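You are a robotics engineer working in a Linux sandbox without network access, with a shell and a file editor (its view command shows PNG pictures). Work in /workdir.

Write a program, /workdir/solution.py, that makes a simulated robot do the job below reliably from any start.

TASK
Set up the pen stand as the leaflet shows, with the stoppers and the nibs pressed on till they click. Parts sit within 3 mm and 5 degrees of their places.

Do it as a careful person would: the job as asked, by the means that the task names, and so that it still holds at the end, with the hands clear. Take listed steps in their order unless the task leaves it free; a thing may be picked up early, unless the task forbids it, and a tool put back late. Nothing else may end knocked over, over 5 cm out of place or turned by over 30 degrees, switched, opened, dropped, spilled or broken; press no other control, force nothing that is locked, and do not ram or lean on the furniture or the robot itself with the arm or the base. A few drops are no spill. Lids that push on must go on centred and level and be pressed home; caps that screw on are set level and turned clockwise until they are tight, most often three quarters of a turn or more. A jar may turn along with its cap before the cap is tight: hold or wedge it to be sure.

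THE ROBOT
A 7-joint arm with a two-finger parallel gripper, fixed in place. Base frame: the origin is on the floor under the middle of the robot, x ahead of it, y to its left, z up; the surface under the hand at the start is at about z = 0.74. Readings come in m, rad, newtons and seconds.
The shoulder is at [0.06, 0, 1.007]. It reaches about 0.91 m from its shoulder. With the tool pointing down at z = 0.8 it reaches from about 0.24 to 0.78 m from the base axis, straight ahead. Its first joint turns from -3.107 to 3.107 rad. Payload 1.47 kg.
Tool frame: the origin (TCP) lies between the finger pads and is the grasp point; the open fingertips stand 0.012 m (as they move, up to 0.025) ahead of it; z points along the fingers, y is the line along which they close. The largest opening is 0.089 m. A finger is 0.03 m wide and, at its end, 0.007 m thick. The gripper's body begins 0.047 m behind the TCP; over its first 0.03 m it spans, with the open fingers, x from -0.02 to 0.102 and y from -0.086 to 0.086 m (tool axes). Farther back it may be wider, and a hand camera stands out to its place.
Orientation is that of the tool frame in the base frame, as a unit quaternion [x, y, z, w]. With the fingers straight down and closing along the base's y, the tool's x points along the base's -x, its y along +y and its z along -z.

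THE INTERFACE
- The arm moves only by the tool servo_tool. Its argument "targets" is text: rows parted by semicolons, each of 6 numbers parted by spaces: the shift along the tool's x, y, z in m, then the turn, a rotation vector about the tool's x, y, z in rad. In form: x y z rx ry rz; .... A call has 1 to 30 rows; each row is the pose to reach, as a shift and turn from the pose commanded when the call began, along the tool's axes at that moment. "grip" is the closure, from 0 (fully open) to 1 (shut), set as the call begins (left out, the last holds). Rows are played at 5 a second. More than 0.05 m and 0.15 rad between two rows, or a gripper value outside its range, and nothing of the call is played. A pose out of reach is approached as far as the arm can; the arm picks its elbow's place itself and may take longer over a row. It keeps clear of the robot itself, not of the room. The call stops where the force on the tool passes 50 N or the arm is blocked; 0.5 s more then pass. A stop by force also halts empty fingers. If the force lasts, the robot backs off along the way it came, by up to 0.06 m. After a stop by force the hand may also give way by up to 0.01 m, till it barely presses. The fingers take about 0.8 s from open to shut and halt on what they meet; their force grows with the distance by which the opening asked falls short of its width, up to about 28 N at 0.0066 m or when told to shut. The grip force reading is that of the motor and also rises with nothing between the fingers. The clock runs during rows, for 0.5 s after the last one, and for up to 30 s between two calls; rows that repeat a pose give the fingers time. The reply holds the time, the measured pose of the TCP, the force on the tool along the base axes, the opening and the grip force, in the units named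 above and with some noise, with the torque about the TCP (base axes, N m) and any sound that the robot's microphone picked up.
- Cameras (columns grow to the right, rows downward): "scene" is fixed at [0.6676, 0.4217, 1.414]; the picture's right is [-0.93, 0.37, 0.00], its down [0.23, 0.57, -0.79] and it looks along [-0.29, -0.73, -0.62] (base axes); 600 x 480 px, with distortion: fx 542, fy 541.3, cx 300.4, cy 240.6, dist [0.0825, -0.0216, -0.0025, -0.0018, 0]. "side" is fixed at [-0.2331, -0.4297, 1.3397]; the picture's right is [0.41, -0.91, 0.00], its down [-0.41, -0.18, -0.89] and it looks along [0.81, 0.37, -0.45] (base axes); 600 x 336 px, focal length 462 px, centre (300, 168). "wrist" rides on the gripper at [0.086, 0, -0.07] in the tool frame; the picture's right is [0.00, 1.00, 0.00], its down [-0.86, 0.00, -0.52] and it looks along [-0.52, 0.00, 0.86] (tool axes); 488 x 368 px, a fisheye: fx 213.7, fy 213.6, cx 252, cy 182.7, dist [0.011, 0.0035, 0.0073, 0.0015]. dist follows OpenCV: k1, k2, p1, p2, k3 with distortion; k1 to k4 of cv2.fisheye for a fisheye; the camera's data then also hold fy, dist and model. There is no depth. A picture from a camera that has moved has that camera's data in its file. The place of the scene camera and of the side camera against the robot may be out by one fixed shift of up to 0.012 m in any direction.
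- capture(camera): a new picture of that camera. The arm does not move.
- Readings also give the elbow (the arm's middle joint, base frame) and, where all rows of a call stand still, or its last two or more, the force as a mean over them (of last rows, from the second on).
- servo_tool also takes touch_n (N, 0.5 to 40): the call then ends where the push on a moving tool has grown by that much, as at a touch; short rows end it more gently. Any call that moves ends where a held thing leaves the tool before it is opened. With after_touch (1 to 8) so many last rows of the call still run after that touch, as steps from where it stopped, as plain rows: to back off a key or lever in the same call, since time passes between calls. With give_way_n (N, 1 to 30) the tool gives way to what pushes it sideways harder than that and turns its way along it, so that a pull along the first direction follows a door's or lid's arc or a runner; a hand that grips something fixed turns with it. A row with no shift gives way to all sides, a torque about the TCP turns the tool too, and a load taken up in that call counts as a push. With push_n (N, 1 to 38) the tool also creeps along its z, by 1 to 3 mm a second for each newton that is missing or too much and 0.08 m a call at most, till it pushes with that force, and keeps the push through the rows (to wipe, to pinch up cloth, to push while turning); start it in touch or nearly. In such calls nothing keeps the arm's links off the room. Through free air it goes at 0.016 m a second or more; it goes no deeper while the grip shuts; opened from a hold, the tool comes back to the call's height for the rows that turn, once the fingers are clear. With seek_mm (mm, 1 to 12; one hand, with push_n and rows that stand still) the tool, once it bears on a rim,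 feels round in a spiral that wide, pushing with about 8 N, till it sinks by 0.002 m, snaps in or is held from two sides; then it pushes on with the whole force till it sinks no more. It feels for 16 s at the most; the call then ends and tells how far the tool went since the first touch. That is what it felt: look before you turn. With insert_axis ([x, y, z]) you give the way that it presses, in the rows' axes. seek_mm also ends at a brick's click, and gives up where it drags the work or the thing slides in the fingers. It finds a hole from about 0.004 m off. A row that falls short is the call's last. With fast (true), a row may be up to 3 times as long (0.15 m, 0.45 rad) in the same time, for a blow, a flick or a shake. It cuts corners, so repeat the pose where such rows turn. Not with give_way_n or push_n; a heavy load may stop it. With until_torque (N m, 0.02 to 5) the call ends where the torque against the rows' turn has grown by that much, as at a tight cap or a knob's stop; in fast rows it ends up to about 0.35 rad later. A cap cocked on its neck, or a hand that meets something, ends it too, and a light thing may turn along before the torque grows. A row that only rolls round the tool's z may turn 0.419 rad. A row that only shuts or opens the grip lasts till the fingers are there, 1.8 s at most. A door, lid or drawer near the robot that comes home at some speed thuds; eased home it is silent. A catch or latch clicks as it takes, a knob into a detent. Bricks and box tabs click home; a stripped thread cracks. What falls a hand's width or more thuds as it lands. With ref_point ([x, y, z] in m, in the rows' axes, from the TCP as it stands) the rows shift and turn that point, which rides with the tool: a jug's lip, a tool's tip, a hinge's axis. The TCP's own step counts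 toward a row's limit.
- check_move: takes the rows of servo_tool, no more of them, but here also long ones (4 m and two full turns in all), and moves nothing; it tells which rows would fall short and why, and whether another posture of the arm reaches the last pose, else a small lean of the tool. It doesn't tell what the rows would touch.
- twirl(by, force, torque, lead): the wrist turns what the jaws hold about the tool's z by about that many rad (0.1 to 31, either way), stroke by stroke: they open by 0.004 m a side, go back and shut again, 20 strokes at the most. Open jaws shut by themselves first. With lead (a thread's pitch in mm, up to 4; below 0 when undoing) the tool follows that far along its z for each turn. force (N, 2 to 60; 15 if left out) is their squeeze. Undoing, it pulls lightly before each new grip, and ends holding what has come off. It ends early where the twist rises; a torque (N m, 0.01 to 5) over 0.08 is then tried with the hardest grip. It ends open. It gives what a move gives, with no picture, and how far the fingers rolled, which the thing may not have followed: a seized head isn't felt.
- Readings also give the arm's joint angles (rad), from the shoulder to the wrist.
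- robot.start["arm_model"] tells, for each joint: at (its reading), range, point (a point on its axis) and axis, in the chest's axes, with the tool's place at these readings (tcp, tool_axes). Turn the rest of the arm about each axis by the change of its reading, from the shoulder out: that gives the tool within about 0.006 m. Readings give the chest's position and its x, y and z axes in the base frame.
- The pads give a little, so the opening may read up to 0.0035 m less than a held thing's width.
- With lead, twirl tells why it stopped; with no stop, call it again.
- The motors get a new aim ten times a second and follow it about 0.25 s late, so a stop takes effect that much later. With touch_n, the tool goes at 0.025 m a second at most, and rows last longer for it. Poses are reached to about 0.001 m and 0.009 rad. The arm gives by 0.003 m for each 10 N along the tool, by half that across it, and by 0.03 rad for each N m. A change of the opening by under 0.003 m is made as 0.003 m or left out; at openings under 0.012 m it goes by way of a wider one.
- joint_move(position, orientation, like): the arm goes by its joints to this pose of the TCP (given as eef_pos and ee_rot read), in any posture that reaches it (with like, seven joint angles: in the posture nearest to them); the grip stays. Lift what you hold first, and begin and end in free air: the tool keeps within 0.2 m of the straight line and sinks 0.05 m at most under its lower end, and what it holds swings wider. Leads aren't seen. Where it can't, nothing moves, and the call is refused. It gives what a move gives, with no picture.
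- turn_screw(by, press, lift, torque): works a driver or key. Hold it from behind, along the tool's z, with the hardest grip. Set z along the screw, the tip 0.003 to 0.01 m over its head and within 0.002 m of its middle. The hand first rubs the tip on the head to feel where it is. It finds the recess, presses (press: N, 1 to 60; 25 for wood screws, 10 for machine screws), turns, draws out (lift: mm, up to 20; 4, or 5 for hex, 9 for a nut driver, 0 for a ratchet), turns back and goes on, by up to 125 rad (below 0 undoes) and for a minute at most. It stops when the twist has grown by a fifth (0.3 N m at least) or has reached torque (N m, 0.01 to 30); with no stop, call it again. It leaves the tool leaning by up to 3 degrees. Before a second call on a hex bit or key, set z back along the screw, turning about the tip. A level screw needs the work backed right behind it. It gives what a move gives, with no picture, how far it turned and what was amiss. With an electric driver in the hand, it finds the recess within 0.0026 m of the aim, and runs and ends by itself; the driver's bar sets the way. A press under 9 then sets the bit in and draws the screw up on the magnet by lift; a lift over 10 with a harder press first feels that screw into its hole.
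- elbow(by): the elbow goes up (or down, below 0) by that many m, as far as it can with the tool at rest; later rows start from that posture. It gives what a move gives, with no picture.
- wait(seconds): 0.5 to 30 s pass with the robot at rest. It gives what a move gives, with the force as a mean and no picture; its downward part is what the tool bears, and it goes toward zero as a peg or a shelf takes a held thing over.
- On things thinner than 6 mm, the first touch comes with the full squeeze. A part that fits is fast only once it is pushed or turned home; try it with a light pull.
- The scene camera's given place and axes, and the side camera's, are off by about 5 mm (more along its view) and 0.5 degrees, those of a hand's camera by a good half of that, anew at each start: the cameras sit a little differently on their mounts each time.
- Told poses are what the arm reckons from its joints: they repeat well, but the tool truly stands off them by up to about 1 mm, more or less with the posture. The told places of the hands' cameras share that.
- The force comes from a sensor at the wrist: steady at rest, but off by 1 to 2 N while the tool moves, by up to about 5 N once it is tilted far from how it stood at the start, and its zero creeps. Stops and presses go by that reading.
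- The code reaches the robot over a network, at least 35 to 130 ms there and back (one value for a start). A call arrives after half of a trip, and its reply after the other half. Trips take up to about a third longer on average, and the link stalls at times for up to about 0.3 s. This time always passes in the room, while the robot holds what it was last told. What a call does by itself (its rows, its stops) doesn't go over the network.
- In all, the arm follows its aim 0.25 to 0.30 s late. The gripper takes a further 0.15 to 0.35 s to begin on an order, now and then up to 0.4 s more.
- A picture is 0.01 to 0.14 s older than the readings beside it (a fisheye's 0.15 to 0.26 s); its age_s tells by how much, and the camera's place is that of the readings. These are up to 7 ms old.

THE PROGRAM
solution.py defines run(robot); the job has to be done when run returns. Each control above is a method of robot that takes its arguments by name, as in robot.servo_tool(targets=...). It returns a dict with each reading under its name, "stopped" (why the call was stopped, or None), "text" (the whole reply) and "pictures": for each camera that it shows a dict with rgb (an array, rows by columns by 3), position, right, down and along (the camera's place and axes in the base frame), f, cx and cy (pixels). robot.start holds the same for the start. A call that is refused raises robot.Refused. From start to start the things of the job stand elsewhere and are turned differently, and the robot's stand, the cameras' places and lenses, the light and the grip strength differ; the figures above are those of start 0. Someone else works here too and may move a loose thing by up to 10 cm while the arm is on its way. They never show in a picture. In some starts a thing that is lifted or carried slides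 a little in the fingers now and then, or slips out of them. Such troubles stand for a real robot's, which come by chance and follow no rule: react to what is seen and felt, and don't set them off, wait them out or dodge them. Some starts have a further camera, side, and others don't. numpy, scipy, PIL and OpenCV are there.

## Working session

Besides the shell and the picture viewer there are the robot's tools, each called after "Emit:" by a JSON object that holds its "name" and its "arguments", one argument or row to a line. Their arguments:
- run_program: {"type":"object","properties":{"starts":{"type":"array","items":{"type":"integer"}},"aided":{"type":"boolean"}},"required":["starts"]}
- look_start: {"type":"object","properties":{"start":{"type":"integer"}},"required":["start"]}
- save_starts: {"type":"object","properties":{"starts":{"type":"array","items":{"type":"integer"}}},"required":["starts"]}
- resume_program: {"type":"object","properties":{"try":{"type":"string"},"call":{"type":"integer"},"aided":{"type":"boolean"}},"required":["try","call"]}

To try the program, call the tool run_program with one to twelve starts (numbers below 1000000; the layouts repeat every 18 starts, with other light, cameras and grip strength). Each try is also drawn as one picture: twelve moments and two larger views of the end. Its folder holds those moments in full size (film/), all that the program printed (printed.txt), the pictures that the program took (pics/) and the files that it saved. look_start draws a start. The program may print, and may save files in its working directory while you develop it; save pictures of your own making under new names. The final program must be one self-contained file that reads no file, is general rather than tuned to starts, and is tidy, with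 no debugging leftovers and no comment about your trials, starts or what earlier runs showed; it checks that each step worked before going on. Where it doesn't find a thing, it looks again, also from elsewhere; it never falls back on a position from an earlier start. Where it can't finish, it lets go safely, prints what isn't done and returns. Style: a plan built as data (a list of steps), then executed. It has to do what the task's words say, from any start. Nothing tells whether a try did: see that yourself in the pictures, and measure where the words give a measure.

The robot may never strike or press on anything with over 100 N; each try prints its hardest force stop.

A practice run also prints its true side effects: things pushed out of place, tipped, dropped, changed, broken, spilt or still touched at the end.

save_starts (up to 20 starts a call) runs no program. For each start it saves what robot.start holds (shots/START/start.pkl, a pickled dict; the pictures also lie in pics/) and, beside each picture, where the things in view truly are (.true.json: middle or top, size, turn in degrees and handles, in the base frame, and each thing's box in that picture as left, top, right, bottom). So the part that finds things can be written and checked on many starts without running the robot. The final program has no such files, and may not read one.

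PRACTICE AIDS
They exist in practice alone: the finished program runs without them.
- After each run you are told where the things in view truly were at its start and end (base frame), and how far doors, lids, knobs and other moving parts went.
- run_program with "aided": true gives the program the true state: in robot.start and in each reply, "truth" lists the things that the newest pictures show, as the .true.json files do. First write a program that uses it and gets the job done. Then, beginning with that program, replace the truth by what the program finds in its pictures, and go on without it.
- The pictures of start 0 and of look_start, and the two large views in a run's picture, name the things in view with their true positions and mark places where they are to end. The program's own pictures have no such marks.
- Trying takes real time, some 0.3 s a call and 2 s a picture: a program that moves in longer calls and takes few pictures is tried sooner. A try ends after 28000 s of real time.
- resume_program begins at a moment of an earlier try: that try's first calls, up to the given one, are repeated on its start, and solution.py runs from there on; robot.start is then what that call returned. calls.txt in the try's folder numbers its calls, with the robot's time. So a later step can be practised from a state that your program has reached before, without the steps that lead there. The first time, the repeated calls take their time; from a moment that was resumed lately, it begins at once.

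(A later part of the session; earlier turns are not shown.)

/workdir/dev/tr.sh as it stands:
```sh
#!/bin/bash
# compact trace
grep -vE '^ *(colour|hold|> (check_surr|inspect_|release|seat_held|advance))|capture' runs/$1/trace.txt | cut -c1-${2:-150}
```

```bash
cd /workdir && cat src/30_arm.py src/40_plan.py
```

```text
# ------------------------------------------------------------------- the arm

SHOULDER = np.array([0.06, 0, 1.007])
UPPER_ARM, FOREARM, FOREARM_DROOP = 0.2977, 0.3512, 12.75 * DEG
WRIST_BACK, WRIST_ASIDE = 0.2468, 0.076
ROLL_LIMIT = 2.85
CAMERA = Pose((0.086, 0, -0.0695), np.stack([Y, turn(-31.1 * DEG * Y) @ -X, turn(-31.1 * DEG * Y) @ Z], 1))


def posture(p, z):
    """The arm with its elbow up, for TCP places p and tool directions z (any number).

    Returns the elbow, the wrist centre, the direction from that towards the
    tool's axis, and how far inside its reach the arm is (below 0: outside).
    A straight wrist counts as out of reach, as the arm flips over there.
    """
    flange = p - WRIST_BACK * z
    wrist = flange - WRIST_ASIDE * unit((flange - SHOULDER) * (1, 1, 0))
    for _ in range(5):
        line = wrist - SHOULDER
        span, out = norm(line), unit(line * (1, 1, 0))
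        lift = np.arcsin(line[..., 2] / span) + np.arccos(
            np.clip((span ** 2 + UPPER_ARM ** 2 - FOREARM ** 2) / (2 * span * UPPER_ARM), -1, 1))
        elbow = SHOULDER + UPPER_ARM * (np.cos(lift)[..., None] * out + np.sin(lift)[..., None] * Z)
        slope = np.arcsin(unit(wrist - elbow)[..., 2]) - FOREARM_DROOP
        forearm = np.cos(slope)[..., None] * out + np.sin(slope)[..., None] * Z
        outward = np.cross(z, np.cross(Z, out))
        bend = dot(forearm, outward)
        aside = unit(square_to(forearm, z) + outward * np.maximum(0.1 - bend, 0)[..., None])
        wrist = flange - WRIST_ASIDE * aside
    line = wrist - SHOULDER
    kink = np.hypot(np.maximum(bend, 0), dot(z, np.cross(Z, out))) + 1.5 * np.minimum(bend, 0)
    slack = np.min([UPPER_ARM + FOREARM - 0.009 - norm(line), norm(line[..., :2]) - 0.15,
                    0.1 * (2.35 - angle(forearm, z)), 0.1 * (kink - 0.25)], 0)
    return elbow, wrist, aside, slack


def slack_of(poses):
    return posture(np.array([pose.p for pose in poses]), np.array([pose.axis for pose in poses]))[3]


def roll_of(p, R):
    """The last joint's angle for tool poses, and how far inside its reach the arm is."""
    _, _, aside, slack = posture(p, R[..., 2])
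    return np.arctan2(-dot(aside, R[..., 1]), dot(aside, R[..., 0])), slack


def tool_axes(p, z, roll):
    aside = posture(p, z)[2]
    x = np.cos(roll)[..., None] * aside + np.sin(roll)[..., None] * np.cross(z, aside)
    return np.stack([x, np.cross(z, x), z], -1)


def sweep(a, b, step=0.036, swing=0.11):
    """Tool poses from a to b on a straight line; the last joint never passes its stop."""
    rolls = [roll_of(e.p, e.R)[0] for e in (a, b)]
    count = int(max(norm(b.p - a.p) / step, (abs(rolls[1] - rolls[0]) + angle(a.axis, b.axis)) / swing)) + 1
    while True:
        t = np.linspace(0, 1, count + 1)
        p, z = a.p + t[:, None] * (b.p - a.p), unit(a.axis + t[:, None] * (b.axis - a.axis))
        R = tool_axes(p, z, rolls[0] + t * (rolls[1] - rolls[0]))
        if norm(turn_of(R[:-1].transpose(0, 2, 1) @ R[1:])).max() < 1.15 * swing or count > 150:
            return [Pose(*e) for e in zip(p[1:], R[1:])]
        count += 1 + count // 4


def slide(a, b, step):
    """Tool poses from a to a nearby b."""
    by = turn_of(b.R @ a.R.T)
    count = int(max(norm(b.p - a.p) / step, norm(by) / 0.1)) + 1
    return [Pose(a.p + t * (b.p - a.p), turn(t * by) @ a.R) for t in np.linspace(0, 1, count + 1)[1:]]


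class Arm:
    """The robot's controls, in terms of poses."""

    def __init__(self, robot):
        self.robot, self.camera = robot, Camera()
        self.sightings, self.sounds = [], []
        self.read(robot.start)

    def read(self, reply):
        self.tool = Pose(reply['eef_pos'], Rotation.from_quat(reply['ee_rot']).as_matrix())
        self.force, self.gap = np.array(reply['ft_force']), reply['finger_gap']
        self.elbow, self.joints, self.stopped = np.array(reply['elbow']), reply['joint angles'], reply['stopped']
        self.sounds += [line for line in reply['text'].splitlines() if line.startswith('heard')]

    @property
    def touched(self):
        return 'changed by as much' in (self.stopped or '')

    @property
    def lost_load(self):
        return 'left the tool' in (self.stopped or '')

    @property
    def heard_click(self):
        return any(word in sound for sound in self.sounds for word in ('snap', 'click'))

    def follow(self, poses, rest=1, **options):
        """Play the poses; says whether all of them were played."""
        poses = poses + poses[-1:] * rest
        for k in range(0, len(poses), 30):
            rows = [self.tool.inverse() @ pose for pose in poses[k:k + 30]]
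            text = '; '.join(' '.join(f'{v:.5f}' for v in (*row.p, *turn_of(row.R))) for row in rows)
            self.read(self.robot.servo_tool(targets=text, **options))
            left = self.tool.inverse() @ poses[k:k + 30][-1]
            if not self.stopped and (norm(left.p) > 9 * MM or norm(turn_of(left.R)) > 4 * DEG):
                self.stopped = 'it fell short of its aim'
            if self.stopped:
                return False
        return True

    def raise_elbow(self):
        """The elbow drifts aside and down as the hand rolls; the paths are planned with it up."""
        if norm(self.elbow - posture(self.tool.p, self.tool.axis)[0]) > 0.04:
            self.read(self.robot.elbow(by=0.2))

    @property
    def twisted(self):
        """The arm is not in the posture that the paths are planned for."""
        roll = roll_of(self.tool.p, self.tool.R)[0]
        return abs(self.joints[4]) > 2.3 or self.joints[5] < -0.3 or abs(self.joints[6] - roll) > 2.2

    def untwist(self):
        """Rise, and go by the joints to the arm's usual posture."""
        self.follow(slide(self.tool, self.tool.shifted(max(1.03 - self.tool.p[2], 0) * Z), 0.02))
        bearing = heading(self.tool.p - SHOULDER)
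        p = SHOULDER + turn(bearing * Z) @ (0.4, 0, 0.09)
        quaternion = Rotation.from_matrix(tool_axes(p, -Z, np.array(0))).as_quat()
        self.read(self.robot.joint_move(position=p.tolist(), orientation=quaternion.tolist(),
                                        like=[float(bearing), -0.19, 0, 1.9, 0, 1.43, 0]))

    def open_to(self, gap):
        self.follow([self.tool], rest=0, grip=float(np.clip(1 - gap / FULL_GAP, 0, 1)))

    def look(self):
        """A picture from the wrist, in the frame in which the TCP is told."""
        picture = self.robot.capture(camera='wrist')['pictures']['wrist']
        axes = Rotation.from_matrix(np.stack([picture[k] for k in ('right', 'down', 'along')], 1)).as_matrix()
        self.sightings.append((self.tool.R, picture['position'] - self.tool(CAMERA.p)))
        rows = np.vstack([np.hstack([R, np.eye(3)]) for R, _ in self.sightings])
        apart = np.linalg.solve(rows.T @ rows + np.diag([0.5, 0.5, 0.5, 0.05, 0.05, 0.05]),
                                rows.T @ np.concatenate([d for _, d in self.sightings]))
        return View(picture, Pose(picture['position'] - apart[3:], axes), self.camera, self.tool, self.gap)


# ------------------------------------------------------- choosing grasps and paths

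# Where a part may be gripped: from and to which height, its width there, how far the fingertips may
# reach past the middle of that stretch, best first (all in mm), whether it is taken by its two ends,
# and the least share of the stretch that the pads must cover.
Grip = namedtuple('Grip', 'low high width depths ends cover', defaults=[False, 0.45])
KNOB = Grip(17.2, 26.4, 14.8, (8.5, 6, 3.5, 11.5))
SHAFT = (Grip(104.3, 120.6, 12.2, (10, 7, 4.5, 3, 2)), Grip(76, 92, 11.2, (4.5, 2.5)), Grip(46, 62, 10, (4, 2.5)),
         Grip(6, 22, 8.8, (3.5, 2)))
WAIST = (Grip(72, 96, 11.2, (7, 4.5, 3.8, 10), cover=0.85),)
GRIPS = {'inkwell': (Grip(17.4, 31, 41.6, (7, 4.5, 2, 10)), Grip(0, 33, 33, (8, 5.5, 3, 11), True)),
         'stopper': (KNOB, Grip(7, 10.2, 29.2, (7, 4.5, 2, 10))),
         'black holder': SHAFT, 'red holder': SHAFT,
         'nib': (Grip(6, 18, 8, (4.5, 2.8, 2, 1.2, 7.5)), Grip(14, 24, 8, (2.8, 1.5)), Grip(0, 38, 38, (3.1,), True))}
# A part that lies goes straight to its place only in a grip in which it does not swing.
STEADY_GRIPS = {'black holder': WAIST, 'red holder': WAIST, 'nib': GRIPS['nib'][:2]}
PRESS_GRIPS = {'stopper': (KNOB,), 'nib': (Grip(21, 31, 7.6, (5.5, 3, 8.5)),)}
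Hold = namedtuple('Hold', 'cost pose width')
Transfer = namedtuple('Transfer', 'cost hold pick place goal')
LIFT = 45 * MM
SPINS = turn(np.arange(0, 360, 5)[:, None] * DEG * Z)


@lru_cache(maxsize=None)
def hand_points(*gaps):
    """Points on the hand at these openings, in the tool frame, and the room that each of them is to keep."""
    groups = [(box.skin(8 * MM), 4 * MM) for box in PALM[:1] + FITTINGS] + [(PALM[1].skin(14 * MM), 6 * MM)]
    for gap in gaps:
        boxes = fingers(gap)
        groups += [(box.skin(5.5 * MM), 0) for box in boxes[:4]] + [(box.skin(9 * MM), 2 * MM) for box in boxes[4:]]
    return np.vstack([points for points, _ in groups]), np.concatenate([np.full(len(p), room) for p, room in groups])


@lru_cache(maxsize=None)
def hand_corners(gap):
    """Fewer points on the hand, for a first check."""
    boxes = fingers(gap) + PALM + FITTINGS
    return np.vstack([box.skin(0.02) for box in boxes[:2]] + [box.skin(1) for box in boxes[2:]])


def distances(points, things, within):
    """How far the points are from the table and the things, as far as that is less than `within`."""
    least = points[..., 2] - TABLE_Z
    for thing in things:
        near = norm(points - thing.middle) < thing.radius + within
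        if near.any():
            least[near] = np.minimum(least[near], thing.distance(points[near]) - 4 * MM * (thing.kind == 'leaflet'))
    return least


def clearance(tools, gaps, things, load=None):
    """For each tool pose, how near the hand, the arm and the points of a load come to the table or a thing."""
    points, room = hand_points(*(round(gap, 3) for gap in gaps))
    if load is not None:
        points, room = np.vstack([points, load]), np.r_[room, np.zeros(len(load))]
    p, R = np.array([tool.p for tool in tools]), np.array([tool.R for tool in tools])
    elbow, wrist, _, _ = posture(p, R[..., 2])
    links = np.stack([p - WRIST_BACK * R[..., 2], wrist, 0.7 * wrist + 0.3 * elbow, 0.4 * wrist + 0.6 * elbow], 1)
    points = np.concatenate([points @ R.transpose(0, 2, 1) + p[:, None], links], 1)
    room = np.r_[room, [0.065] * 4]
    return np.minimum((distances(points, things, room + 0.02) - room).min(1), 0.02)


def opening_at(tool, width, things):
    """How crowded a grip at this pose is, as a cost, and how far the fingers can open round it."""
    for extra, play in ((0, 12 * MM), (2.5, 6 * MM)):
        gaps = width, width + play
        room = clearance([tool], gaps, things)[0]
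        if room > 0.5 * MM:
            room = min(room, *clearance([tool.shifted(up * LIFT * Z) for up in (0.4, 1)], gaps, things))
        if room > 0.5 * MM:
            return extra + 3 * max(0, 1 - room / (6 * MM)) ** 2, width + play
    return np.inf, width + play


@lru_cache(maxsize=None)
def holds_of(kind, grips):
    """The ways to hold a part; a hold's pose is that of the part in the tool frame."""
    part, holds = Thing(kind, Pose()), []
    for rank, grip in enumerate(grips):
        width = grip.width * MM
        tip, stretch = tip_of(width), np.linspace(grip.low, grip.high, 9)[:, None] * MM * Z
        turns = [turn(pitch * DEG * Y) @ np.diag([1, -1, -1]) for pitch in range(-162, 163, 6)]
        for R in [turn(side * 90 * DEG * X) for side in (-1, 1)] if grip.ends else turns:
            for aside, depth in grid((0, -5, 5, -10, 10, -13, 13), grip.depths):
                pose = Pose(np.array([aside * MM, 0, tip - depth * MM]) - stretch[4] @ R, R.T)
                x, _, z = pose(stretch).T
                covered = np.mean((np.abs(x) < 13.5 * MM) & (z < tip - 1 * MM))
                if covered > grip.cover and part.distance(pose.local(hand_points(width + 2 * MM)[0])).min() > 0.6 * MM:
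                    cost = abs(aside) / 12 + abs(depth - grip.depths[0]) / 8 + 1.5 * max(3.5 - depth, 0)
                    holds.append(Hold(cost + 3 * (1 - covered) + 2 * rank, pose, width))
    return holds


def lean_cost(lean):
    return lean / (25 * DEG) + (lean / (36 * DEG)) ** 3


def ranked(holds, *poses):
    """The holds, best first, each with the least that it can cost with the part at these poses."""
    pitches = np.array([angle(hold.pose.axis, -Z) for hold in holds])
    least = np.array([hold.cost for hold in holds]) + sum(lean_cost(np.abs(pose.tilt - pitches)) for pose in poses)
    return [(least[k], holds[k]) for k in np.argsort(least)]


class Leg:
    """The tool poses that put a hold on a part at a pose, one for each spin about its axis, with their costs."""

    def __init__(self, pose, hold, things):
        self.things, self.width, self.known = things, hold.width, {}
        back = hold.pose.inverse()
        self.p, self.R = pose(SPINS @ back.p), pose.R @ SPINS @ back.R
        self.lean, self.slant = angle(self.R[..., 2], -Z), np.abs(self.R[:, 2, 1])
        self.corners = hand_corners(hold.width + 6 * MM) @ self.R.transpose(0, 2, 1) + self.p[:, None]
        self.fit = np.flatnonzero((self.corners[..., 2].min(1) > TABLE_Z) & (self.slant < 0.6) & (self.lean < 93 * DEG))

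    @cached_property
    def costs(self):
        costs = np.full(len(SPINS), np.inf)
        k = self.fit[distances(self.corners[self.fit], self.things, 0.01).min(1) > 0.5 * MM]
        if len(k):
            strains = strain(self.p[k] + np.outer((0, LIFT), Z)[:, None], self.R[k]).sum(0)
            costs[k] = strains + lean_cost(self.lean[k]) + 10 * self.slant[k]
        return costs

    def tool(self, k):
        return Pose(self.p[k], self.R[k])

    def crowding(self, k):
        if k not in self.known:
            self.known[k] = opening_at(self.tool(k), self.width, self.things)[0]
        return self.known[k]


def strain(p, R):
    """A cost that grows towards the limits of the arm, and is infinite beyond them."""
    roll, slack = roll_of(p, R)
    cost = 0.03 * np.abs(roll) + np.clip((np.abs(roll) - 2.5) / 0.35, 0, 1) ** 2 + np.clip(1 - slack / 0.03, 0, 1) ** 2
    return np.where((slack > 0) & (np.abs(roll) < ROLL_LIMIT), cost, np.inf)


def cheapest(legs, extra=0.0, limit=np.inf):
    """The spin that suits all these legs best: its cost and its index."""
    costs, best, covered = sum(leg.costs for leg in legs) + extra, (limit, None), set()
    for k in np.argsort(costs):
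        if costs[k] + 0.1 >= best[0]:
            break
        if k not in covered:
            cost = costs[k] + sum(leg.crowding(k) for leg in legs)
            best = (cost, k) if cost < best[0] else best
            covered.update(range(k - 2, k + 3) if np.isfinite(cost) else ())
    return best


def plan_transfer(part, grips, goals, things, keep_facing=False):
    """The best way to take a part to one of the goals (cost, pose), or None."""
    best, impatience = Transfer(np.inf, *[None] * 4), 0
    for least, hold in ranked(holds_of(part.kind, grips), part.pose, goals[0][1]) if goals else ():
        impatience += 0.04 * bool(best.hold)
        if least + goals[0][0] + impatience >= best.cost:
            break
        pick, first = Leg(part.pose, hold, things), Leg(goals[0][1], hold, things)
        if not (len(pick.fit) and len(first.fit)) or len(goals) == 1 and np.isinf(first.costs).all():
            continue
        pick_cost, i = cheapest([pick], hold.cost, best.cost)
        for goal_cost, goal in goals if i is not None else ():
            place = first if goal is goals[0][1] else Leg(goal, hold, things)
            cost, j = cheapest([place], pick_cost + goal_cost + 5 * keep_facing, best.cost)
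            if j is not None:
                best = Transfer(cost, hold, pick.tool(i), place.tool(j), goal)
            cost, j = cheapest([pick, place], hold.cost + goal_cost, best.cost) if keep_facing else (0, None)
            if j is not None:
                best = Transfer(cost, hold, pick.tool(j), place.tool(j), goal)
    return best if best.hold else None


def plan_press(part, things):
    """A hold and a tool pose for pressing a part that sits in its place. A nib is taken by its blade's edges."""
    best = Transfer(np.inf, *[None] * 4)
    for least, hold in ranked(holds_of(part.kind, PRESS_GRIPS[part.kind]), part.pose):
        if least >= best.cost:
            break
        leg = Leg(part.pose, hold, things)
        askew = 1 - np.abs(leg.R[..., 1] @ part.pose.R[:, 0])
        cost, k = cheapest([leg], hold.cost + 12 * askew * (part.kind == 'nib'), best.cost)
        if k is not None:
            best = Transfer(cost, hold, leg.tool(k), leg.tool(k), part.pose)
    return best if best.hold else None


def free_places(scene, part, tilt, count=4):
    """Goals (cost, pose) for putting a part down at a tilt, with room round it and within easy reach."""
    things = scene.without(part)
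    points = grid(np.arange(0.3, 0.7, 0.015), scene.get('board').pose.p[1] + np.arange(-0.3, 0.3, 0.015), [TABLE_Z])
    floors = floor_at(points[:, None] + np.vstack([0 * Z, ring_of(10)]) * (part.radius + 5 * MM), things)
    points[:, 2] = floors[:, 0]
    room = np.min([t.distance(points + 20 * MM * Z) for t in things if t.kind != 'board'], 0) - part.radius
    costs = (3 * np.clip(1 - room / 0.06, 0, 1) ** 2 + 8 * np.abs(norm(points[:, :2]) - 0.5)
             + 2 * norm(points - part.middle) + 0.5 * (points[:, 2] == TABLE_Z))
    costs[(np.ptp(floors, axis=1) > 1 * MM) | (points[:, 2] > TABLE_Z + 15 * MM) | (room < 8 * MM)
          | (within(scene.table, points) < part.radius + 0.04)] = np.inf
    goals = []
    for _ in range(count):
        k = costs.argmin()
        if np.isfinite(costs[k]):
            for swing in (0, -0.8, 0.8, -1.6, 1.6) if tilt else (0,):
                pose = resting(part.kind, points[k], tilt * DEG, heading(points[k]) + swing, points[k, 2]).pose
                goals.append((costs[k] + 0.3 * abs(swing), pose))
        costs[norm(points - points[k]) < 0.05] = np.inf
    return goals


def route(a, b, gap, things, load=None):
    """Tool poses from a to b that the arm reaches and that keep clear of the things.

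    The way is as low and as straight as that allows, and a load is carried at half the pace.
    """
    pace = 0.036 if load is None else 0.018
    need = min(0.012, *(clearance([a, b], [gap], things, load) - 1 * MM))
    slack = min(0, *slack_of([a, b])) - 4 * MM
    detours = grid((0, 0.012, 0.025, 0.05, 0.08, 0.12, 0.17, 0.23, -0.06, -0.12), (0, 0.07), (0, 1))
    for rise, inward, upright in sorted(detours, key=lambda detour: np.abs(detour) @ (1, 1.2, 0.03)):
        stops = [a]
        for end in (a, b):
            p = np.r_[end.p[:2] - inward * unit(end.p[:2]), max(end.p[2], max(a.p[2], b.p[2]) + rise)]
            stops.append(Pose(p, tool_axes(p, -Z if upright else end.axis, roll_of(end.p, end.R)[0])))
        legs = [(c, d) for c, d in zip(stops, stops[1:] + [b]) if norm(d.p - c.p) + norm(turn_of(c.R.T @ d.R)) > 1e-3]
        fine = [b] + [pose for leg in legs for pose in sweep(*leg, step=0.012, swing=0.07)]
        if slack_of(fine).min() > slack and clearance(fine, [gap], things, load).min() >= need:
            return [pose for leg in legs for pose in (*sweep(*leg, step=pace), leg[1])] or [b]
    raise Trouble('there is no clear way for the hand')
```

```bash
cd /workdir && cat dev/logwrap.py; cat dev/around.sh; dev/tr.sh 032_start243 150 | head -150
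```

```text
# ---- development logging (not part of the final program)
import pickle as _pk, time as _time, traceback as _tb
_LOG = []
_TR = open('trace.txt', 'w')
_ST = dict(n=0, depth=0, truth=None, tag='', t0=_time.time())
_KINDS = {'slate stand base': 'base', 'brown desk board': 'board', 'nib block': 'block', 'china inkwell': 'inkwell',
          'brass stopper': 'stopper', 'black pen holder': 'black holder', 'red pen holder': 'red holder', 'gilt nib': 'nib'}
def _log(*a): print(' ' * _ST['depth'] + ' '.join(map(str, a)), file=_TR, flush=True)
def _v(p, k=1000, d=1): return '(' + ' '.join('%.*f' % (d, x * k) for x in p) + ')'
def _th(t):
    s = '%s@%s t%.1f h%.0f' % (t.kind, _v(t.middle), t.pose.tilt / DEG, heading(t.pose.R[:, 0] if t.standing else t.pose.axis) / DEG)
    tr = [u for u in _ST['truth'] or [] if _KINDS.get(u['name']) == t.kind]
    if tr and t.kind not in ('base', 'board'):
        u = min(tr, key=lambda u: norm(u['centre'] - t.middle))
        s += ' [err%s t%s y%.0f]' % (_v(t.middle - u['centre']), u['tilt'], u['yaw'])
    return s
class _Robot:
    def __init__(s, r): s._r, s.start, s.Refused = r, r.start, r.Refused
    def __getattr__(s, name):
        def call(**kw):
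            _ST['n'] += 1
            o = getattr(s._r, name)(**kw)
            if name == 'capture':
                _ST['truth'] = o.get('truth')
                d = {k: v for k, v in o['pictures'][kw['camera']].items() if k != 'rgb'}
                a = _ST['arm']
                d.update(p=a.tool.p, R=a.tool.R, gap=a.gap, truth=o.get('truth'), cam=kw['camera'], tag=_ST['tag'], n=_ST['n'])
                _LOG.append(d); _log('#%d capture' % _ST['n'])
            elif 'eef_pos' in o:
                R = Rotation.from_quat(o['ee_rot']).as_matrix()
                snd = [l for l in o['text'].splitlines() if l.startswith('heard')]
                _log('#%d t%.0f r%s %s %s lean%.0f j%s F%s gap%.1f gf%.0f %s %s' % (
                    _ST['n'], o['time'], kw['targets'].count(';') + 1 if 'targets' in kw else name, ' '.join('%s=%.3g' % e for e in kw.items() if isinstance(e[1], (int, float))),
                    _v(o['eef_pos']), angle(R[:, 2], -Z) / DEG, _v(np.array(o['joint angles'])[[2, 4, 5, 6]], 1, 1), _v(o['ft_force'], 1), o['finger_gap'] * 1000, o['gripper_force'],
                    (o['stopped'] or '')[:70], snd or ''))
            else:
                _log('#%d %s %s' % (_ST['n'], name, o['text'][:300]))
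            return o
        return call
def _show(x):
    if isinstance(x, Thing): return _th(x)
    if isinstance(x, Pose): return _v(x.p) + 't%.0f' % (x.tilt / DEG)
    if isinstance(x, Step): return x.name
    if isinstance(x, Transfer): return 'T(cost %.1f pick %s place %s goal %s w%.1f)' % (x.cost, _show(x.pick), _show(x.place), _show(x.goal), x.hold.width * 1000)
    if isinstance(x, (float, np.floating)): return '%.3f' % x
    if isinstance(x, (bool, np.bool_, str, int)): return str(x)
    if isinstance(x, tuple): return ' '.join(_show(e) for e in x)
    return ''
def _trace(name):
    f = getattr(Worker, name)
    def g(self, *a, **kw):
        _log('>', name, _show(a), 'cpu%.0f' % (_time.time() - _ST['t0'])); _ST['depth'] += 1; old = _ST['tag']; _ST['tag'] = name
        try:
            r = f(self, *a, **kw)
            if _show(r): _log('=', _show(r))
            if name == 'survey':
                _log('mount', _v(self.arm.camera.mount.p), _v(turn_of(self.arm.camera.mount.R), 1 / DEG, 2), 'placed', list(self.scene.placed), 'complete', self.scene.complete)
                for t in self.scene.things: _log(_th(t))
            if name in ('inspect_hold', 'take') and self.part: _log('hold', _v(self.hold.pose.p), _v(self.hold.pose.axis, 1, 3), _th(self.part))
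            return r
        except Trouble as e:
            _log('! ', e); raise
        finally:
            _ST['depth'] -= 1; _ST['tag'] = old
    setattr(Worker, name, g)
for _n in vars(Worker).copy():
    if not _n.startswith('_') and _n not in ('obstacles', 'load', 'check_grip', 'follow', 'lower', 'move', 'settle', 'travel', 'rise', 'look_from', 'aim', 'done', 'work', 'look_for_board', 'reporting'):
        _trace(_n)
_confirm, _refit, _check = confirm, refit, colour_check
def refit(thing, views, *a, **kw):
    before = thing.pose
    r = _refit(thing, views, *a, **kw)
    _ST['edges'] = r
    if len(views) == 1: _log('refit %.2f moved%s' % (r, _v(thing.pose.p - before.p)), _th(thing))
    return r
def colour_check(thing, views, *a):
    r = _check(thing, views, *a)
    if len(views) == 1 and (r[0] < 0.6 or _ST['tag'] != 'check_surroundings') and r[3]: _log('colour', thing.kind, '%.2f %.2f %.2f %d' % r)
    return r
def confirm(part, views, *a, **kw):
    r = _confirm(part, views, *a, **kw)
    _log('confirm %.2f' % r, '' if len(views) == 1 else 'e%.2f ' % _ST['edges'] + _th(part))
    return r
DROPS = []
LIFT_DROPS = ['inkwell', 'stopper', 'black', 'red', 'nib', 'nib', 'nib']
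SEAT_DROPS = []
import os as _os
_follow = Worker.follow
def _drop_follow(self, poses, **o):
    if self.part and _ST['tag'] in ('line_up', 'set_down') and len(poses) > 7 and not o and _ST['drops'] and _ST['drops'][0] in self.part.kind:
        if _ST['rng'].random() < 0.6 or _ST.get('skipped'):
            _ST['drops'].pop(0); _ST['skipped'] = False
            k = int(_ST['rng'].integers(1, len(poses) - 3))
            self.arm.follow(poses[:k], rest=0)
            _log('INJECTED DROP', self.part.kind, _v(self.arm.tool.p))
            self.arm.follow(poses[k:k + 4], rest=0, grip=float(1 - (self.hold.width + 0.012) / FULL_GAP))
            self.arm.open_to(0)
            self.check_grip()
        _ST['skipped'] = True
    return _follow(self, poses, **o)
Worker.follow = _drop_follow
_take = Worker.take
def _drop_take(self, part, transfer, lift=True):
    r = _take(self, part, transfer, lift)
    if r and lift and _ST['lift'] and _ST['lift'][0] in part.kind:
        _ST['lift'].pop(0); a = _ST['rng'].uniform(0, 6.28); u = _ST['rng'].uniform(0, 1)
        self.move(self.arm.tool.shifted(u * 4 * MM * np.array([np.cos(a), np.sin(a), 0]) + u * 0.06 * Z))
        _log('INJECTED DROP', self.part.kind, _v(self.arm.tool.p))
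        self.arm.open_to(self.hold.width + 0.012); self.arm.open_to(0); self.check_grip()
    return r
Worker.take = _drop_take
_insert = Worker.insert
def _drop_insert(self, step, home):
    if _ST['seat'] and _ST['seat'][0] in step.kind:
        _ST['seat'].pop(0); a = _ST['rng'].uniform(0, 6.28)
        self.move(self.arm.tool.shifted(_ST['rng'].uniform(2, 9) * MM * np.array([np.cos(a), np.sin(a), 0]) + _ST['rng'].uniform(0, 0.015) * Z))
        _log('INJECTED DROP', self.part.kind, _v(self.arm.tool.p - home.p))
        self.arm.open_to(self.hold.width + 0.012); self.rise()
    return _insert(self, step, home)
Worker.insert = _drop_insert
if LIFT_DROPS: MOST_TROUBLES = 7
if SEAT_DROPS:
    PLAN = PLAN[:4] if 'holder' not in SEAT_DROPS else PLAN; MOST_TROUBLES = 6
_run, _init = run, Arm.__init__
def _arm_init(self, robot):
    _ST['arm'] = self; _init(self, robot)
Arm.__init__ = _arm_init
def run(robot):
    _ST['rng'] = np.random.default_rng(int(robot.start['pictures']['wrist']['rgb'].sum())); _ST['drops'] = list(DROPS); _ST['seat'] = list(SEAT_DROPS); _ST['lift'] = list(LIFT_DROPS); _log(_os.getcwd())
    try:
        _run(_Robot(robot))
    except Exception:
        _log(_tb.format_exc()); raise
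    finally:
        a = _ST['arm']
        _pk.dump(dict(log=_LOG, mount=(a.camera.mount.p, a.camera.mount.R), tint=a.camera.tint), open('shots.pkl', 'wb'))
        _log('end cpu%.0f calls %d' % (_time.time() - _ST['t0'], _ST['n']))
#!/bin/bash
# lines before the k-th trouble
dev/tr.sh $1 ${4:-150} > /tmp/tr.txt; n=$(grep -n '^> recover' /tmp/tr.txt | sed -n "${2}p" | cut -d: -f1); sed -n "$((n>$3?n-$3:1)),${n}p" /tmp/tr.txt | grep -vE '^  +! '
/workdir/runs/032_start243
> survey 0 cpu0
 #1 t2 r6  (450.8 99.8 1070.0) lean0 j(-1.0 -0.4 1.5 -2.3) F(0.0 -0.2 -0.1) gap88.7 gf0  
 #2 t3 relbow by=0.2 (450.4 99.7 1069.9) lean0 j(-0.7 -0.2 1.4 -2.5) F(0.3 0.0 0.0) gap88.7 gf0  
 #4 t4 r1 grip=0 (450.5 99.7 1069.9) lean0 j(-0.7 -0.2 1.4 -2.5) F(0.3 0.0 0.1) gap88.7 gf0  
 #5 t7 r11  (612.8 82.5 965.4) lean0 j(-0.8 0.3 1.2 -2.6) F(-0.1 0.0 0.0) gap88.7 gf0  
 #6 t8 relbow by=0.2 (612.9 82.6 965.6) lean0 j(-0.6 0.2 1.2 -2.5) F(-0.1 0.0 0.0) gap88.7 gf0  
 #8 t12 r17  (611.8 202.5 964.9) lean0 j(-0.7 0.3 1.3 -1.0) F(0.0 -0.1 -0.1) gap88.7 gf0  
 #9 t14 relbow by=0.2 (611.8 202.5 965.2) lean0 j(-0.6 0.2 1.2 -1.0) F(-0.1 -0.2 -0.2) gap88.7 gf0  
 #11 t18 r17  (612.8 82.9 965.1) lean0 j(-0.8 0.3 1.2 0.6) F(0.1 0.1 -0.1) gap88.7 gf0  
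 #12 t19 relbow by=0.2 (612.8 82.7 964.6) lean0 j(-0.7 0.3 1.2 0.6) F(0.2 0.1 -0.3) gap88.7 gf0  
 #14 t23 r17  (612.1 202.8 964.9) lean0 j(-0.8 0.4 1.3 2.2) F(0.5 -0.4 -0.2) gap88.7 gf0  
 #15 t25 relbow by=0.2 (612.3 202.6 965.2) lean0 j(-0.2 0.1 1.2 2.3) F(-0.1 -0.3 -0.4) gap88.7 gf0  
 confirm 0.01 e0.27 inkwell@(684.8 129.8 776.2) t0.0 h-179 [err(86.8 -186.2 10.2) t0 y18]
 confirm 0.02 e0.32 inkwell@(625.3 128.8 776.1) t0.0 h-179 [err(27.3 -187.2 10.1) t0 y18]
 confirm 0.01 e0.24 black holder@(716.3 81.6 838.2) t1.2 h-179 [err(63.3 79.6 18.2) t0 y92]
 confirm 0.00 e0.21 red holder@(589.0 81.9 838.1) t0.5 h-179 [err(-114.0 77.9 18.1) t0 y92]
 confirm 0.21 e0.59 nib@(702.3 4.9 799.0) t0.0 h92 [err(99.3 3.9 0.0) t0 y-88]
 confirm 0.20 e0.58 nib@(702.3 4.9 799.2) t0.4 h92 [err(99.3 3.9 0.2) t0 y-88]
 confirm 0.50 e0.60 nib@(653.6 2.8 799.0) t0.0 h92 [err(50.6 1.8 0.0) t0 y-88]
 confirm 0.52 e0.63 nib@(653.8 2.7 798.8) t1.0 h92 [err(50.8 1.7 -0.2) t0 y-88]
 confirm 0.02 e0.19 black holder@(604.1 2.4 820.5) t0.0 h92 [err(-48.9 0.4 0.5) t0 y92]
 confirm 0.01 e0.17 red holder@(554.5 -0.7 820.5) t0.0 h92 [err(-148.5 -4.7 0.5) t0 y92]
 confirm 0.65 e0.83 nib@(553.3 -0.2 799.0) t0.0 h-88 [err(0.3 -0.2 0.0) t0 y-88]
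 confirm 0.59 e0.78 nib@(603.0 1.6 799.0) t0.0 h-88 [err(-0.0 0.6 -0.0) t0 y-88]
 confirm 0.70 e0.81 black holder@(653.2 2.7 820.5) t0.0 h-88 [err(0.2 0.7 0.5) t0 y92]
 confirm 0.78 e0.84 red holder@(703.4 4.2 820.4) t0.1 h-88 [err(0.4 0.2 0.4) t0 y92]
 confirm 0.62 e0.68 inkwell@(598.8 316.4 766.4) t0.0 h90 [err(0.8 0.4 0.4) t0 y18]
 confirm 0.71 e0.76 inkwell@(446.8 227.5 760.6) t77.9 h-177 [err(0.8 0.5 0.6) t78 y105]
 confirm 0.87 e0.89 stopper@(621.3 235.3 764.0) t0.0 h90 [err(0.3 0.3 0.0) t0 y27]
 confirm 0.80 e0.82 stopper@(503.3 142.3 763.9) t0.0 h90 [err(1.3 0.3 -0.1) t0 y-51]
 mount (1.8 2.1 0.5) (-0.23 0.49 -0.08) placed ['base'] complete True
 board@(619.1 147.1 745.0) t0.0 h92
 base@(652.8 112.1 752.7) t0.1 h-179
 block@(628.3 2.4 765.0) t0.0 h92 [err(0.3 0.4 -3.0) t0 y-88]
 leaflet@(861.2 271.7 871.8) t0.0 h-90
 inkwell@(446.8 227.5 760.6) t77.9 h-177 [err(0.8 0.5 0.6) t78 y105]
 inkwell@(598.8 316.4 766.4) t0.0 h90 [err(0.8 0.4 0.4) t0 y18]
 stopper@(621.3 235.3 764.0) t0.0 h90 [err(0.3 0.3 0.0) t0 y27]
 stopper@(503.3 142.3 763.9) t0.0 h90 [err(1.3 0.3 -0.1) t0 y-51]
 black holder@(653.2 2.7 820.5) t0.0 h-88 [err(0.2 0.7 0.5) t0 y92]
 red holder@(703.4 4.2 820.4) t0.1 h-88 [err(0.4 0.2 0.4) t0 y92]
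 nib@(553.3 -0.2 799.0) t0.0 h-88 [err(0.3 -0.2 0.0) t0 y-88]
 nib@(603.0 1.6 799.0) t0.0 h-88 [err(-0.0 0.6 -0.0) t0 y-88]
 > choose left inkwell cpu43
  = inkwell@(598.8 316.4 766.4) t0.0 h90 [err(0.8 0.4 0.4) t0 y18] T(cost 1.0 pick (598.8 316.4 790.8)t180 place (682.6 128.4 800.6)t180 goal (682.6 1
 > take inkwell@(598.8 316.4 766.4) t0.0 h90 [err(0.8 0.4 0.4) t0 y18] T(cost 1.0 pick (598.8 316.4 790.8)t180 place (682.6 128.4 800.6)t180 goal (682
  #17 t38 r1 grip=0.397 (612.2 202.7 965.0) lean0 j(-0.2 0.1 1.2 2.3) F(-0.1 0.0 -0.2) gap54.1 gf0  
  #18 t44 r29  (598.8 316.1 835.6) lean0 j(0.2 -0.1 1.0 0.1) F(-0.2 0.3 0.0) gap54.1 gf0  
  refit 0.83 moved(0.4 0.0 0.1) inkwell@(599.2 316.4 766.5) t0.0 h90 [err(1.2 0.4 0.5) t0 y18]
  confirm 0.77 
  #20 t46 r3  (598.9 317.1 816.4) lean0 j(0.2 -0.1 0.9 0.1) F(-0.1 0.2 0.0) gap54.1 gf0  
  #21 t47 r2  (599.3 316.1 815.9) lean0 j(0.2 -0.1 1.0 0.1) F(0.0 0.2 -0.1) gap54.1 gf0  
  #22 t49 r6 touch_n=4 (598.9 316.2 790.6) lean0 j(0.2 -0.2 0.9 0.1) F(-0.5 -0.1 0.1) gap54.1 gf0  
  #23 t50 r1 grip=1 (598.9 316.4 790.9) lean0 j(0.2 -0.2 0.9 0.1) F(-0.4 0.2 -0.1) gap40.8 gf28  
  #24 t52 r6  (599.1 316.5 835.6) lean0 j(0.2 -0.1 1.0 0.1) F(-0.5 0.3 -0.8) gap40.8 gf28  
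   refit 0.68 moved(0.1 -0.3 0.6) inkwell@(599.5 316.2 811.7) t0.4 h90 [err(0.5 0.2 0.7) t0 y18]
  = True
 #26 t54 r3  (600.1 316.6 848.4) lean0 j(0.2 -0.1 1.0 0.1) F(-0.1 0.4 -0.7) gap40.8 gf28  
 INJECTED DROP inkwell (600.1 316.6 848.4)
 #27 t55 r1 grip=0.397 (600.1 316.6 848.5) lean0 j(0.2 -0.1 1.0 0.1) F(0.0 0.6 -0.4) gap54.1 gf0  
 #28 t56 r1 grip=1 (600.3 315.5 848.6) lean0 j(0.2 -0.1 1.0 0.1) F(0.0 0.4 -0.1) gap0.0 gf16  
 !  the inkwell is no longer between the fingers
> recover  cpu66
 #29 t58 r1 grip=0.775 (599.9 316.4 848.7) lean0 j(0.2 -0.1 1.0 0.1) F(-0.2 0.4 -0.2) gap20.1 gf0  
 #30 t60 r6  (600.6 315.8 893.5) lean0 j(0.2 -0.1 1.1 0.1) F(-0.4 0.5 -0.4) gap20.1 gf0  
> survey 1 cpu67
 #31 t66 r30  (455.2 109.1 1070.2) lean0 j(0.2 0.0 1.4 -2.6) F(-0.1 0.3 -0.3) gap20.1 gf0  
 #32 t68 r3  (450.4 100.1 1070.0) lean0 j(0.2 0.0 1.4 -2.7) F(-0.3 0.3 0.2) gap20.1 gf0  
 #34 t70 r1 grip=0 (450.5 100.1 1070.0) lean0 j(0.2 0.0 1.4 -2.7) F(0.0 0.1 0.2) gap88.7 gf0  
 #35 t73 r11  (608.1 95.5 964.2) lean0 j(0.1 -0.0 1.2 -2.4) F(0.0 0.5 0.2) gap88.7 gf0  
 #37 t77 r17  (609.7 214.9 965.2) lean0 j(0.0 -0.0 1.2 -0.8) F(-0.5 0.6 -0.2) gap88.7 gf0  
 #39 t81 r17  (608.3 96.0 965.3) lean0 j(-0.2 0.1 1.2 0.8) F(-0.3 0.4 -0.2) gap88.7 gf0  
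 #41 t85 r17  (609.2 215.7 965.7) lean0 j(-0.3 0.1 1.2 2.3) F(-0.2 0.5 0.1) gap88.7 gf0  
 confirm 0.01 e0.25 inkwell@(685.0 129.9 776.3) t0.1 h-179 [err(87.0 -182.1 10.3) t0 y13]
 confirm 0.02 e0.33 inkwell@(625.6 128.8 776.3) t0.1 h-179 [err(27.6 -183.2 10.3) t0 y13]
 confirm 0.00 e0.15 black holder@(717.4 83.0 838.4) t0.1 h-179 [err(64.4 81.0 18.4) t0 y92]
 confirm 0.01 e0.18 red holder@(588.2 82.4 838.3) t1.2 h-179 [err(-114.8 78.4 18.3) t0 y92]
 confirm 0.08 e0.51 nib@(706.3 2.8 799.0) t0.0 h92 [err(103.3 1.8 -0.0) t0 y-88]
 confirm 0.51 e0.62 nib@(654.2 2.5 799.0) t0.0 h92 [err(51.2 1.5 -0.0) t0 y-88]
 confirm 0.50 e0.60 nib@(654.2 2.5 798.6) t0.5 h92 [err(51.2 1.5 -0.4) t0 y-88]
 confirm 0.01 e0.17 black holder@(604.4 1.7 820.5) t0.0 h92 [err(-48.6 -0.3 0.5) t0 y92]
 confirm 0.01 e0.17 red holder@(554.4 -1.0 820.5) t0.0 h92 [err(-148.6 -5.0 0.5) t0 y92]
 confirm 0.63 e0.80 nib@(553.5 -0.5 799.1) t0.0 h-89 [err(0.5 -0.5 0.1) t0 y-88]
 confirm 0.61 e0.74 nib@(603.2 1.2 799.0) t0.0 h-88 [err(0.2 0.2 0.0) t0 y-88]
 confirm 0.73 e0.85 black holder@(653.2 3.2 820.5) t0.0 h-88 [err(0.2 1.2 0.5) t0 y92]
 confirm 0.83 e0.90 red holder@(702.9 4.9 820.5) t0.1 h-88 [err(-0.1 0.9 0.5) t0 y92]
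 confirm 0.64 e0.70 inkwell@(598.5 312.6 766.5) t0.0 h90 [err(0.5 0.6 0.5) t0 y13]
 confirm 0.70 e0.75 inkwell@(446.9 227.7 760.7) t77.8 h-176 [err(0.9 0.7 0.7) t78 y105]
 confirm 0.86 e0.88 stopper@(621.5 235.5 764.0) t0.0 h90 [err(0.5 0.5 0.0) t0 y27]
 confirm 0.80 e0.81 stopper@(503.4 142.6 763.9) t0.0 h90 [err(1.4 0.6 -0.1) t0 y-51]
 mount (1.8 2.3 0.6) (-0.22 0.47 -0.06) placed ['base'] complete True
 board@(619.2 147.3 745.0) t0.0 h92
 base@(653.0 112.2 752.8) t0.1 h-179
 block@(628.2 2.4 765.0) t0.0 h92 [err(0.2 0.4 -3.0) t0 y-88]
 leaflet@(861.3 271.8 871.8) t0.0 h-90
 inkwell@(446.9 227.7 760.7) t77.8 h-176 [err(0.9 0.7 0.7) t78 y105]
 inkwell@(598.5 312.6 766.5) t0.0 h90 [err(0.5 0.6 0.5) t0 y13]
 stopper@(621.5 235.5 764.0) t0.0 h90 [err(0.5 0.5 0.0) t0 y27]
 stopper@(503.4 142.6 763.9) t0.0 h90 [err(1.4 0.6 -0.1) t0 y-51]
 black holder@(653.2 3.2 820.5) t0.0 h-88 [err(0.2 1.2 0.5) t0 y92]
 red holder@(702.9 4.9 820.5) t0.1 h-88 [err(-0.1 0.9 0.5) t0 y92]
 nib@(553.5 -0.5 799.1) t0.0 h-89 [err(0.5 -0.5 0.1) t0 y-88]
 nib@(603.2 1.2 799.0) t0.0 h-88 [err(0.2 0.2 0.0) t0 y-88]
 > choose left inkwell cpu113
  = inkwell@(598.5 312.6 766.5) t0.0 h90 [err(0.5 0.6 0.5) t0 y13] T(cost 1.0 pick (598.5 312.6 790.9)t180 place (682.8 128.6 800.7)t180 goal (682.8 1
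 > take inkwell@(598.5 312.6 766.5) t0.0 h90 [err(0.5 0.6 0.5) t0 y13] T(cost 1.0 pick (598.5 312.6 790.9)t180 place (682.8 128.6 800.7)t180 goal (682
  #43 t100 r1 grip=0.397 (609.2 215.6 965.8) lean0 j(-0.3 0.1 1.2 2.3) F(-0.5 0.4 0.1) gap54.1 gf0  
  #44 t107 r29  (598.7 312.8 835.7) lean0 j(0.1 -0.1 1.0 0.1) F(-0.6 0.5 0.0) gap54.1 gf0  
  refit 0.77 moved(-0.1 -0.5 0.1) inkwell@(598.4 312.1 766.6) t0.0 h90 [err(0.4 0.1 0.6) t0 y13]
  confirm 0.71 
  #46 t109 r3  (598.4 311.6 815.6) lean0 j(0.1 -0.1 0.9 0.0) F(-0.5 0.1 -0.1) gap54.1 gf0  
  #47 t110 r2  (597.9 312.6 816.7) lean0 j(0.1 -0.1 0.9 0.0) F(-0.4 0.5 0.0) gap54.1 gf0  
  #48 t111 r2  (599.3 312.0 815.5) lean0 j(0.1 -0.1 0.9 0.0) F(-0.5 0.2 -0.2) gap54.1 gf0  
  #49 t112 r6 touch_n=4 (597.5 311.6 791.0) lean0 j(0.1 -0.1 0.9 0.1) F(-0.3 0.3 -0.1) gap54.1 gf0  
  #50 t115 r1 grip=1 (597.5 311.8 791.3) lean0 j(0.1 -0.1 0.9 0.1) F(-0.4 0.4 0.0) gap40.8 gf28  
  #51 t116 r6  (597.9 311.6 836.4) lean0 j(0.1 -0.1 1.0 0.0) F(-0.6 0.5 -0.7) gap40.8 gf28  
   refit 0.80 moved(0.1 -0.1 -0.1) inkwell@(598.8 312.0 811.6) t0.0 h90 [err(0.8 -0.0 -0.4) t0 y14]
  = True
  > line_up left inkwell (681.8 128.6 801.1)t180 cpu130
   #53 t121 r16  (681.7 129.1 845.9) lean0 j(-0.0 0.0 1.0 0.0) F(-0.5 0.4 -0.9) gap40.8 gf27  
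    refit 0.69 moved(0.0 -0.1 0.3) inkwell@(682.7 129.1 821.4) t0.1 h71 [err(0.7 0.1 0.4) t0 y-6]
    refit 0.76 moved(-0.6 -0.6 0.0) base@(652.4 111.6 752.8) t0.1 h-179
   #55 t123 r5 touch_n=5 (680.9 127.4 826.8) lean0 j(-0.0 0.0 1.0 0.0) F(-0.4 0.4 -0.7) gap40.8 gf27  
    refit 0.67 moved(0.0 0.2 0.3) inkwell@(681.9 127.6 802.6) t0.0 h71 [err(0.9 0.6 0.6) t0 y-6]
   = (681.0 127.7 800.6)t180
  > insert left inkwell (681.0 127.7 800.6)t180 cpu137
   #57 t124 r2  (681.0 127.4 826.9) lean0 j(-0.0 0.0 1.0 0.0) F(-0.3 0.4 -0.8) gap40.8 gf27  
   #58 t127 r12 touch_n=5 (681.6 127.9 801.2) lean0 j(-0.0 0.0 0.9 0.0) F(-0.5 0.3 0.4) gap40.8 gf28 stopped in row 11: the force on the tool changed 
   #59 t128 r1 grip=0.397 (681.6 127.8 801.2) lean0 j(-0.0 0.0 0.9 0.0) F(-0.8 0.3 -0.3) gap54.1 gf0  
   #60 t130 r6  (680.5 127.4 846.3) lean0 j(-0.0 0.0 1.0 0.0) F(-0.5 0.5 -0.2) gap54.1 gf0  
   = inkwell@(682.6 128.1 777.0) t0.0 h71 [err(1.6 1.1 -25.0) t0 y-6]
  > check_seated left inkwell inkwell@(682.6 128.1 777.0) t0.0 h71 [err(1.6 1.1 -25.0) t0 y-6] cpu143
   refit 0.85 moved(0.3 -0.1 0.0) inkwell@(682.3 127.7 776.4) t0.1 h71 [err(0.3 -0.3 0.4) t0 y-6]
   confirm 0.77 
 > choose right inkwell cpu143
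  = inkwell@(446.9 227.7 760.7) t77.8 h-176 [err(0.9 0.7 0.7) t78 y105] T(cost 10.1 pick (431.0 228.8 776.7)t149 place (524.0 309.6 785.3)t132 goal (5
 > take inkwell@(446.9 227.7 760.7) t77.8 h-176 [err(0.9 0.7 0.7) t78 y105] T(cost 10.1 pick (431.0 228.8 776.7)t149 place (524.0 309.6 785.3)t132 goa
  #62 t132 r1 grip=0.397 (680.5 127.4 846.1) lean0 j(-0.0 0.0 1.0 0.0) F(-0.7 0.5 -0.3) gap54.1 gf0  
  #63 t138 r25  (431.6 229.2 821.2) lean31 j(-0.1 -1.2 0.4 1.6) F(-0.1 -0.1 0.1) gap54.1 gf0  
  refit 0.75 moved(-0.9 0.0 0.6) inkwell@(446.0 227.7 761.4) t77.6 h-177 [err(0.0 0.7 1.4) t78 y105]
  confirm 0.72 
  #65 t140 r3  (429.4 228.8 801.8) lean31 j(-0.1 -1.3 0.4 1.7) F(-0.2 0.1 -0.2) gap54.1 gf0  
  #66 t141 r2  (430.1 229.2 802.8) lean31 j(-0.1 -1.3 0.4 1.7) F(-0.3 0.1 -0.1) gap54.1 gf0  
  #67 t143 r7 touch_n=4 (430.7 228.5 777.2) lean31 j(-0.2 -1.4 0.4 1.8) F(-0.1 0.1 0.3) gap54.1 gf0  
  #68 t145 r1 grip=1 (430.6 228.4 777.3) lean31 j(-0.2 -1.4 0.4 1.8) F(-0.2 0.5 0.2) gap41.7 gf28  
  #69 t146 r6  (430.6 228.6 822.4) lean31 j(-0.1 -1.2 0.4 1.6) F(-0.3 0.5 -0.6) gap41.7 gf28  
   refit 0.69 moved(0.0 -0.0 -0.1) inkwell@(446.1 227.3 806.4) t77.9 h-177 [err(0.1 0.3 1.4) t78 y105]
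  = True
 > set_down (525.0 297.3 749.9)t0 (524.0 309.6 785.3)t132 cpu155
```

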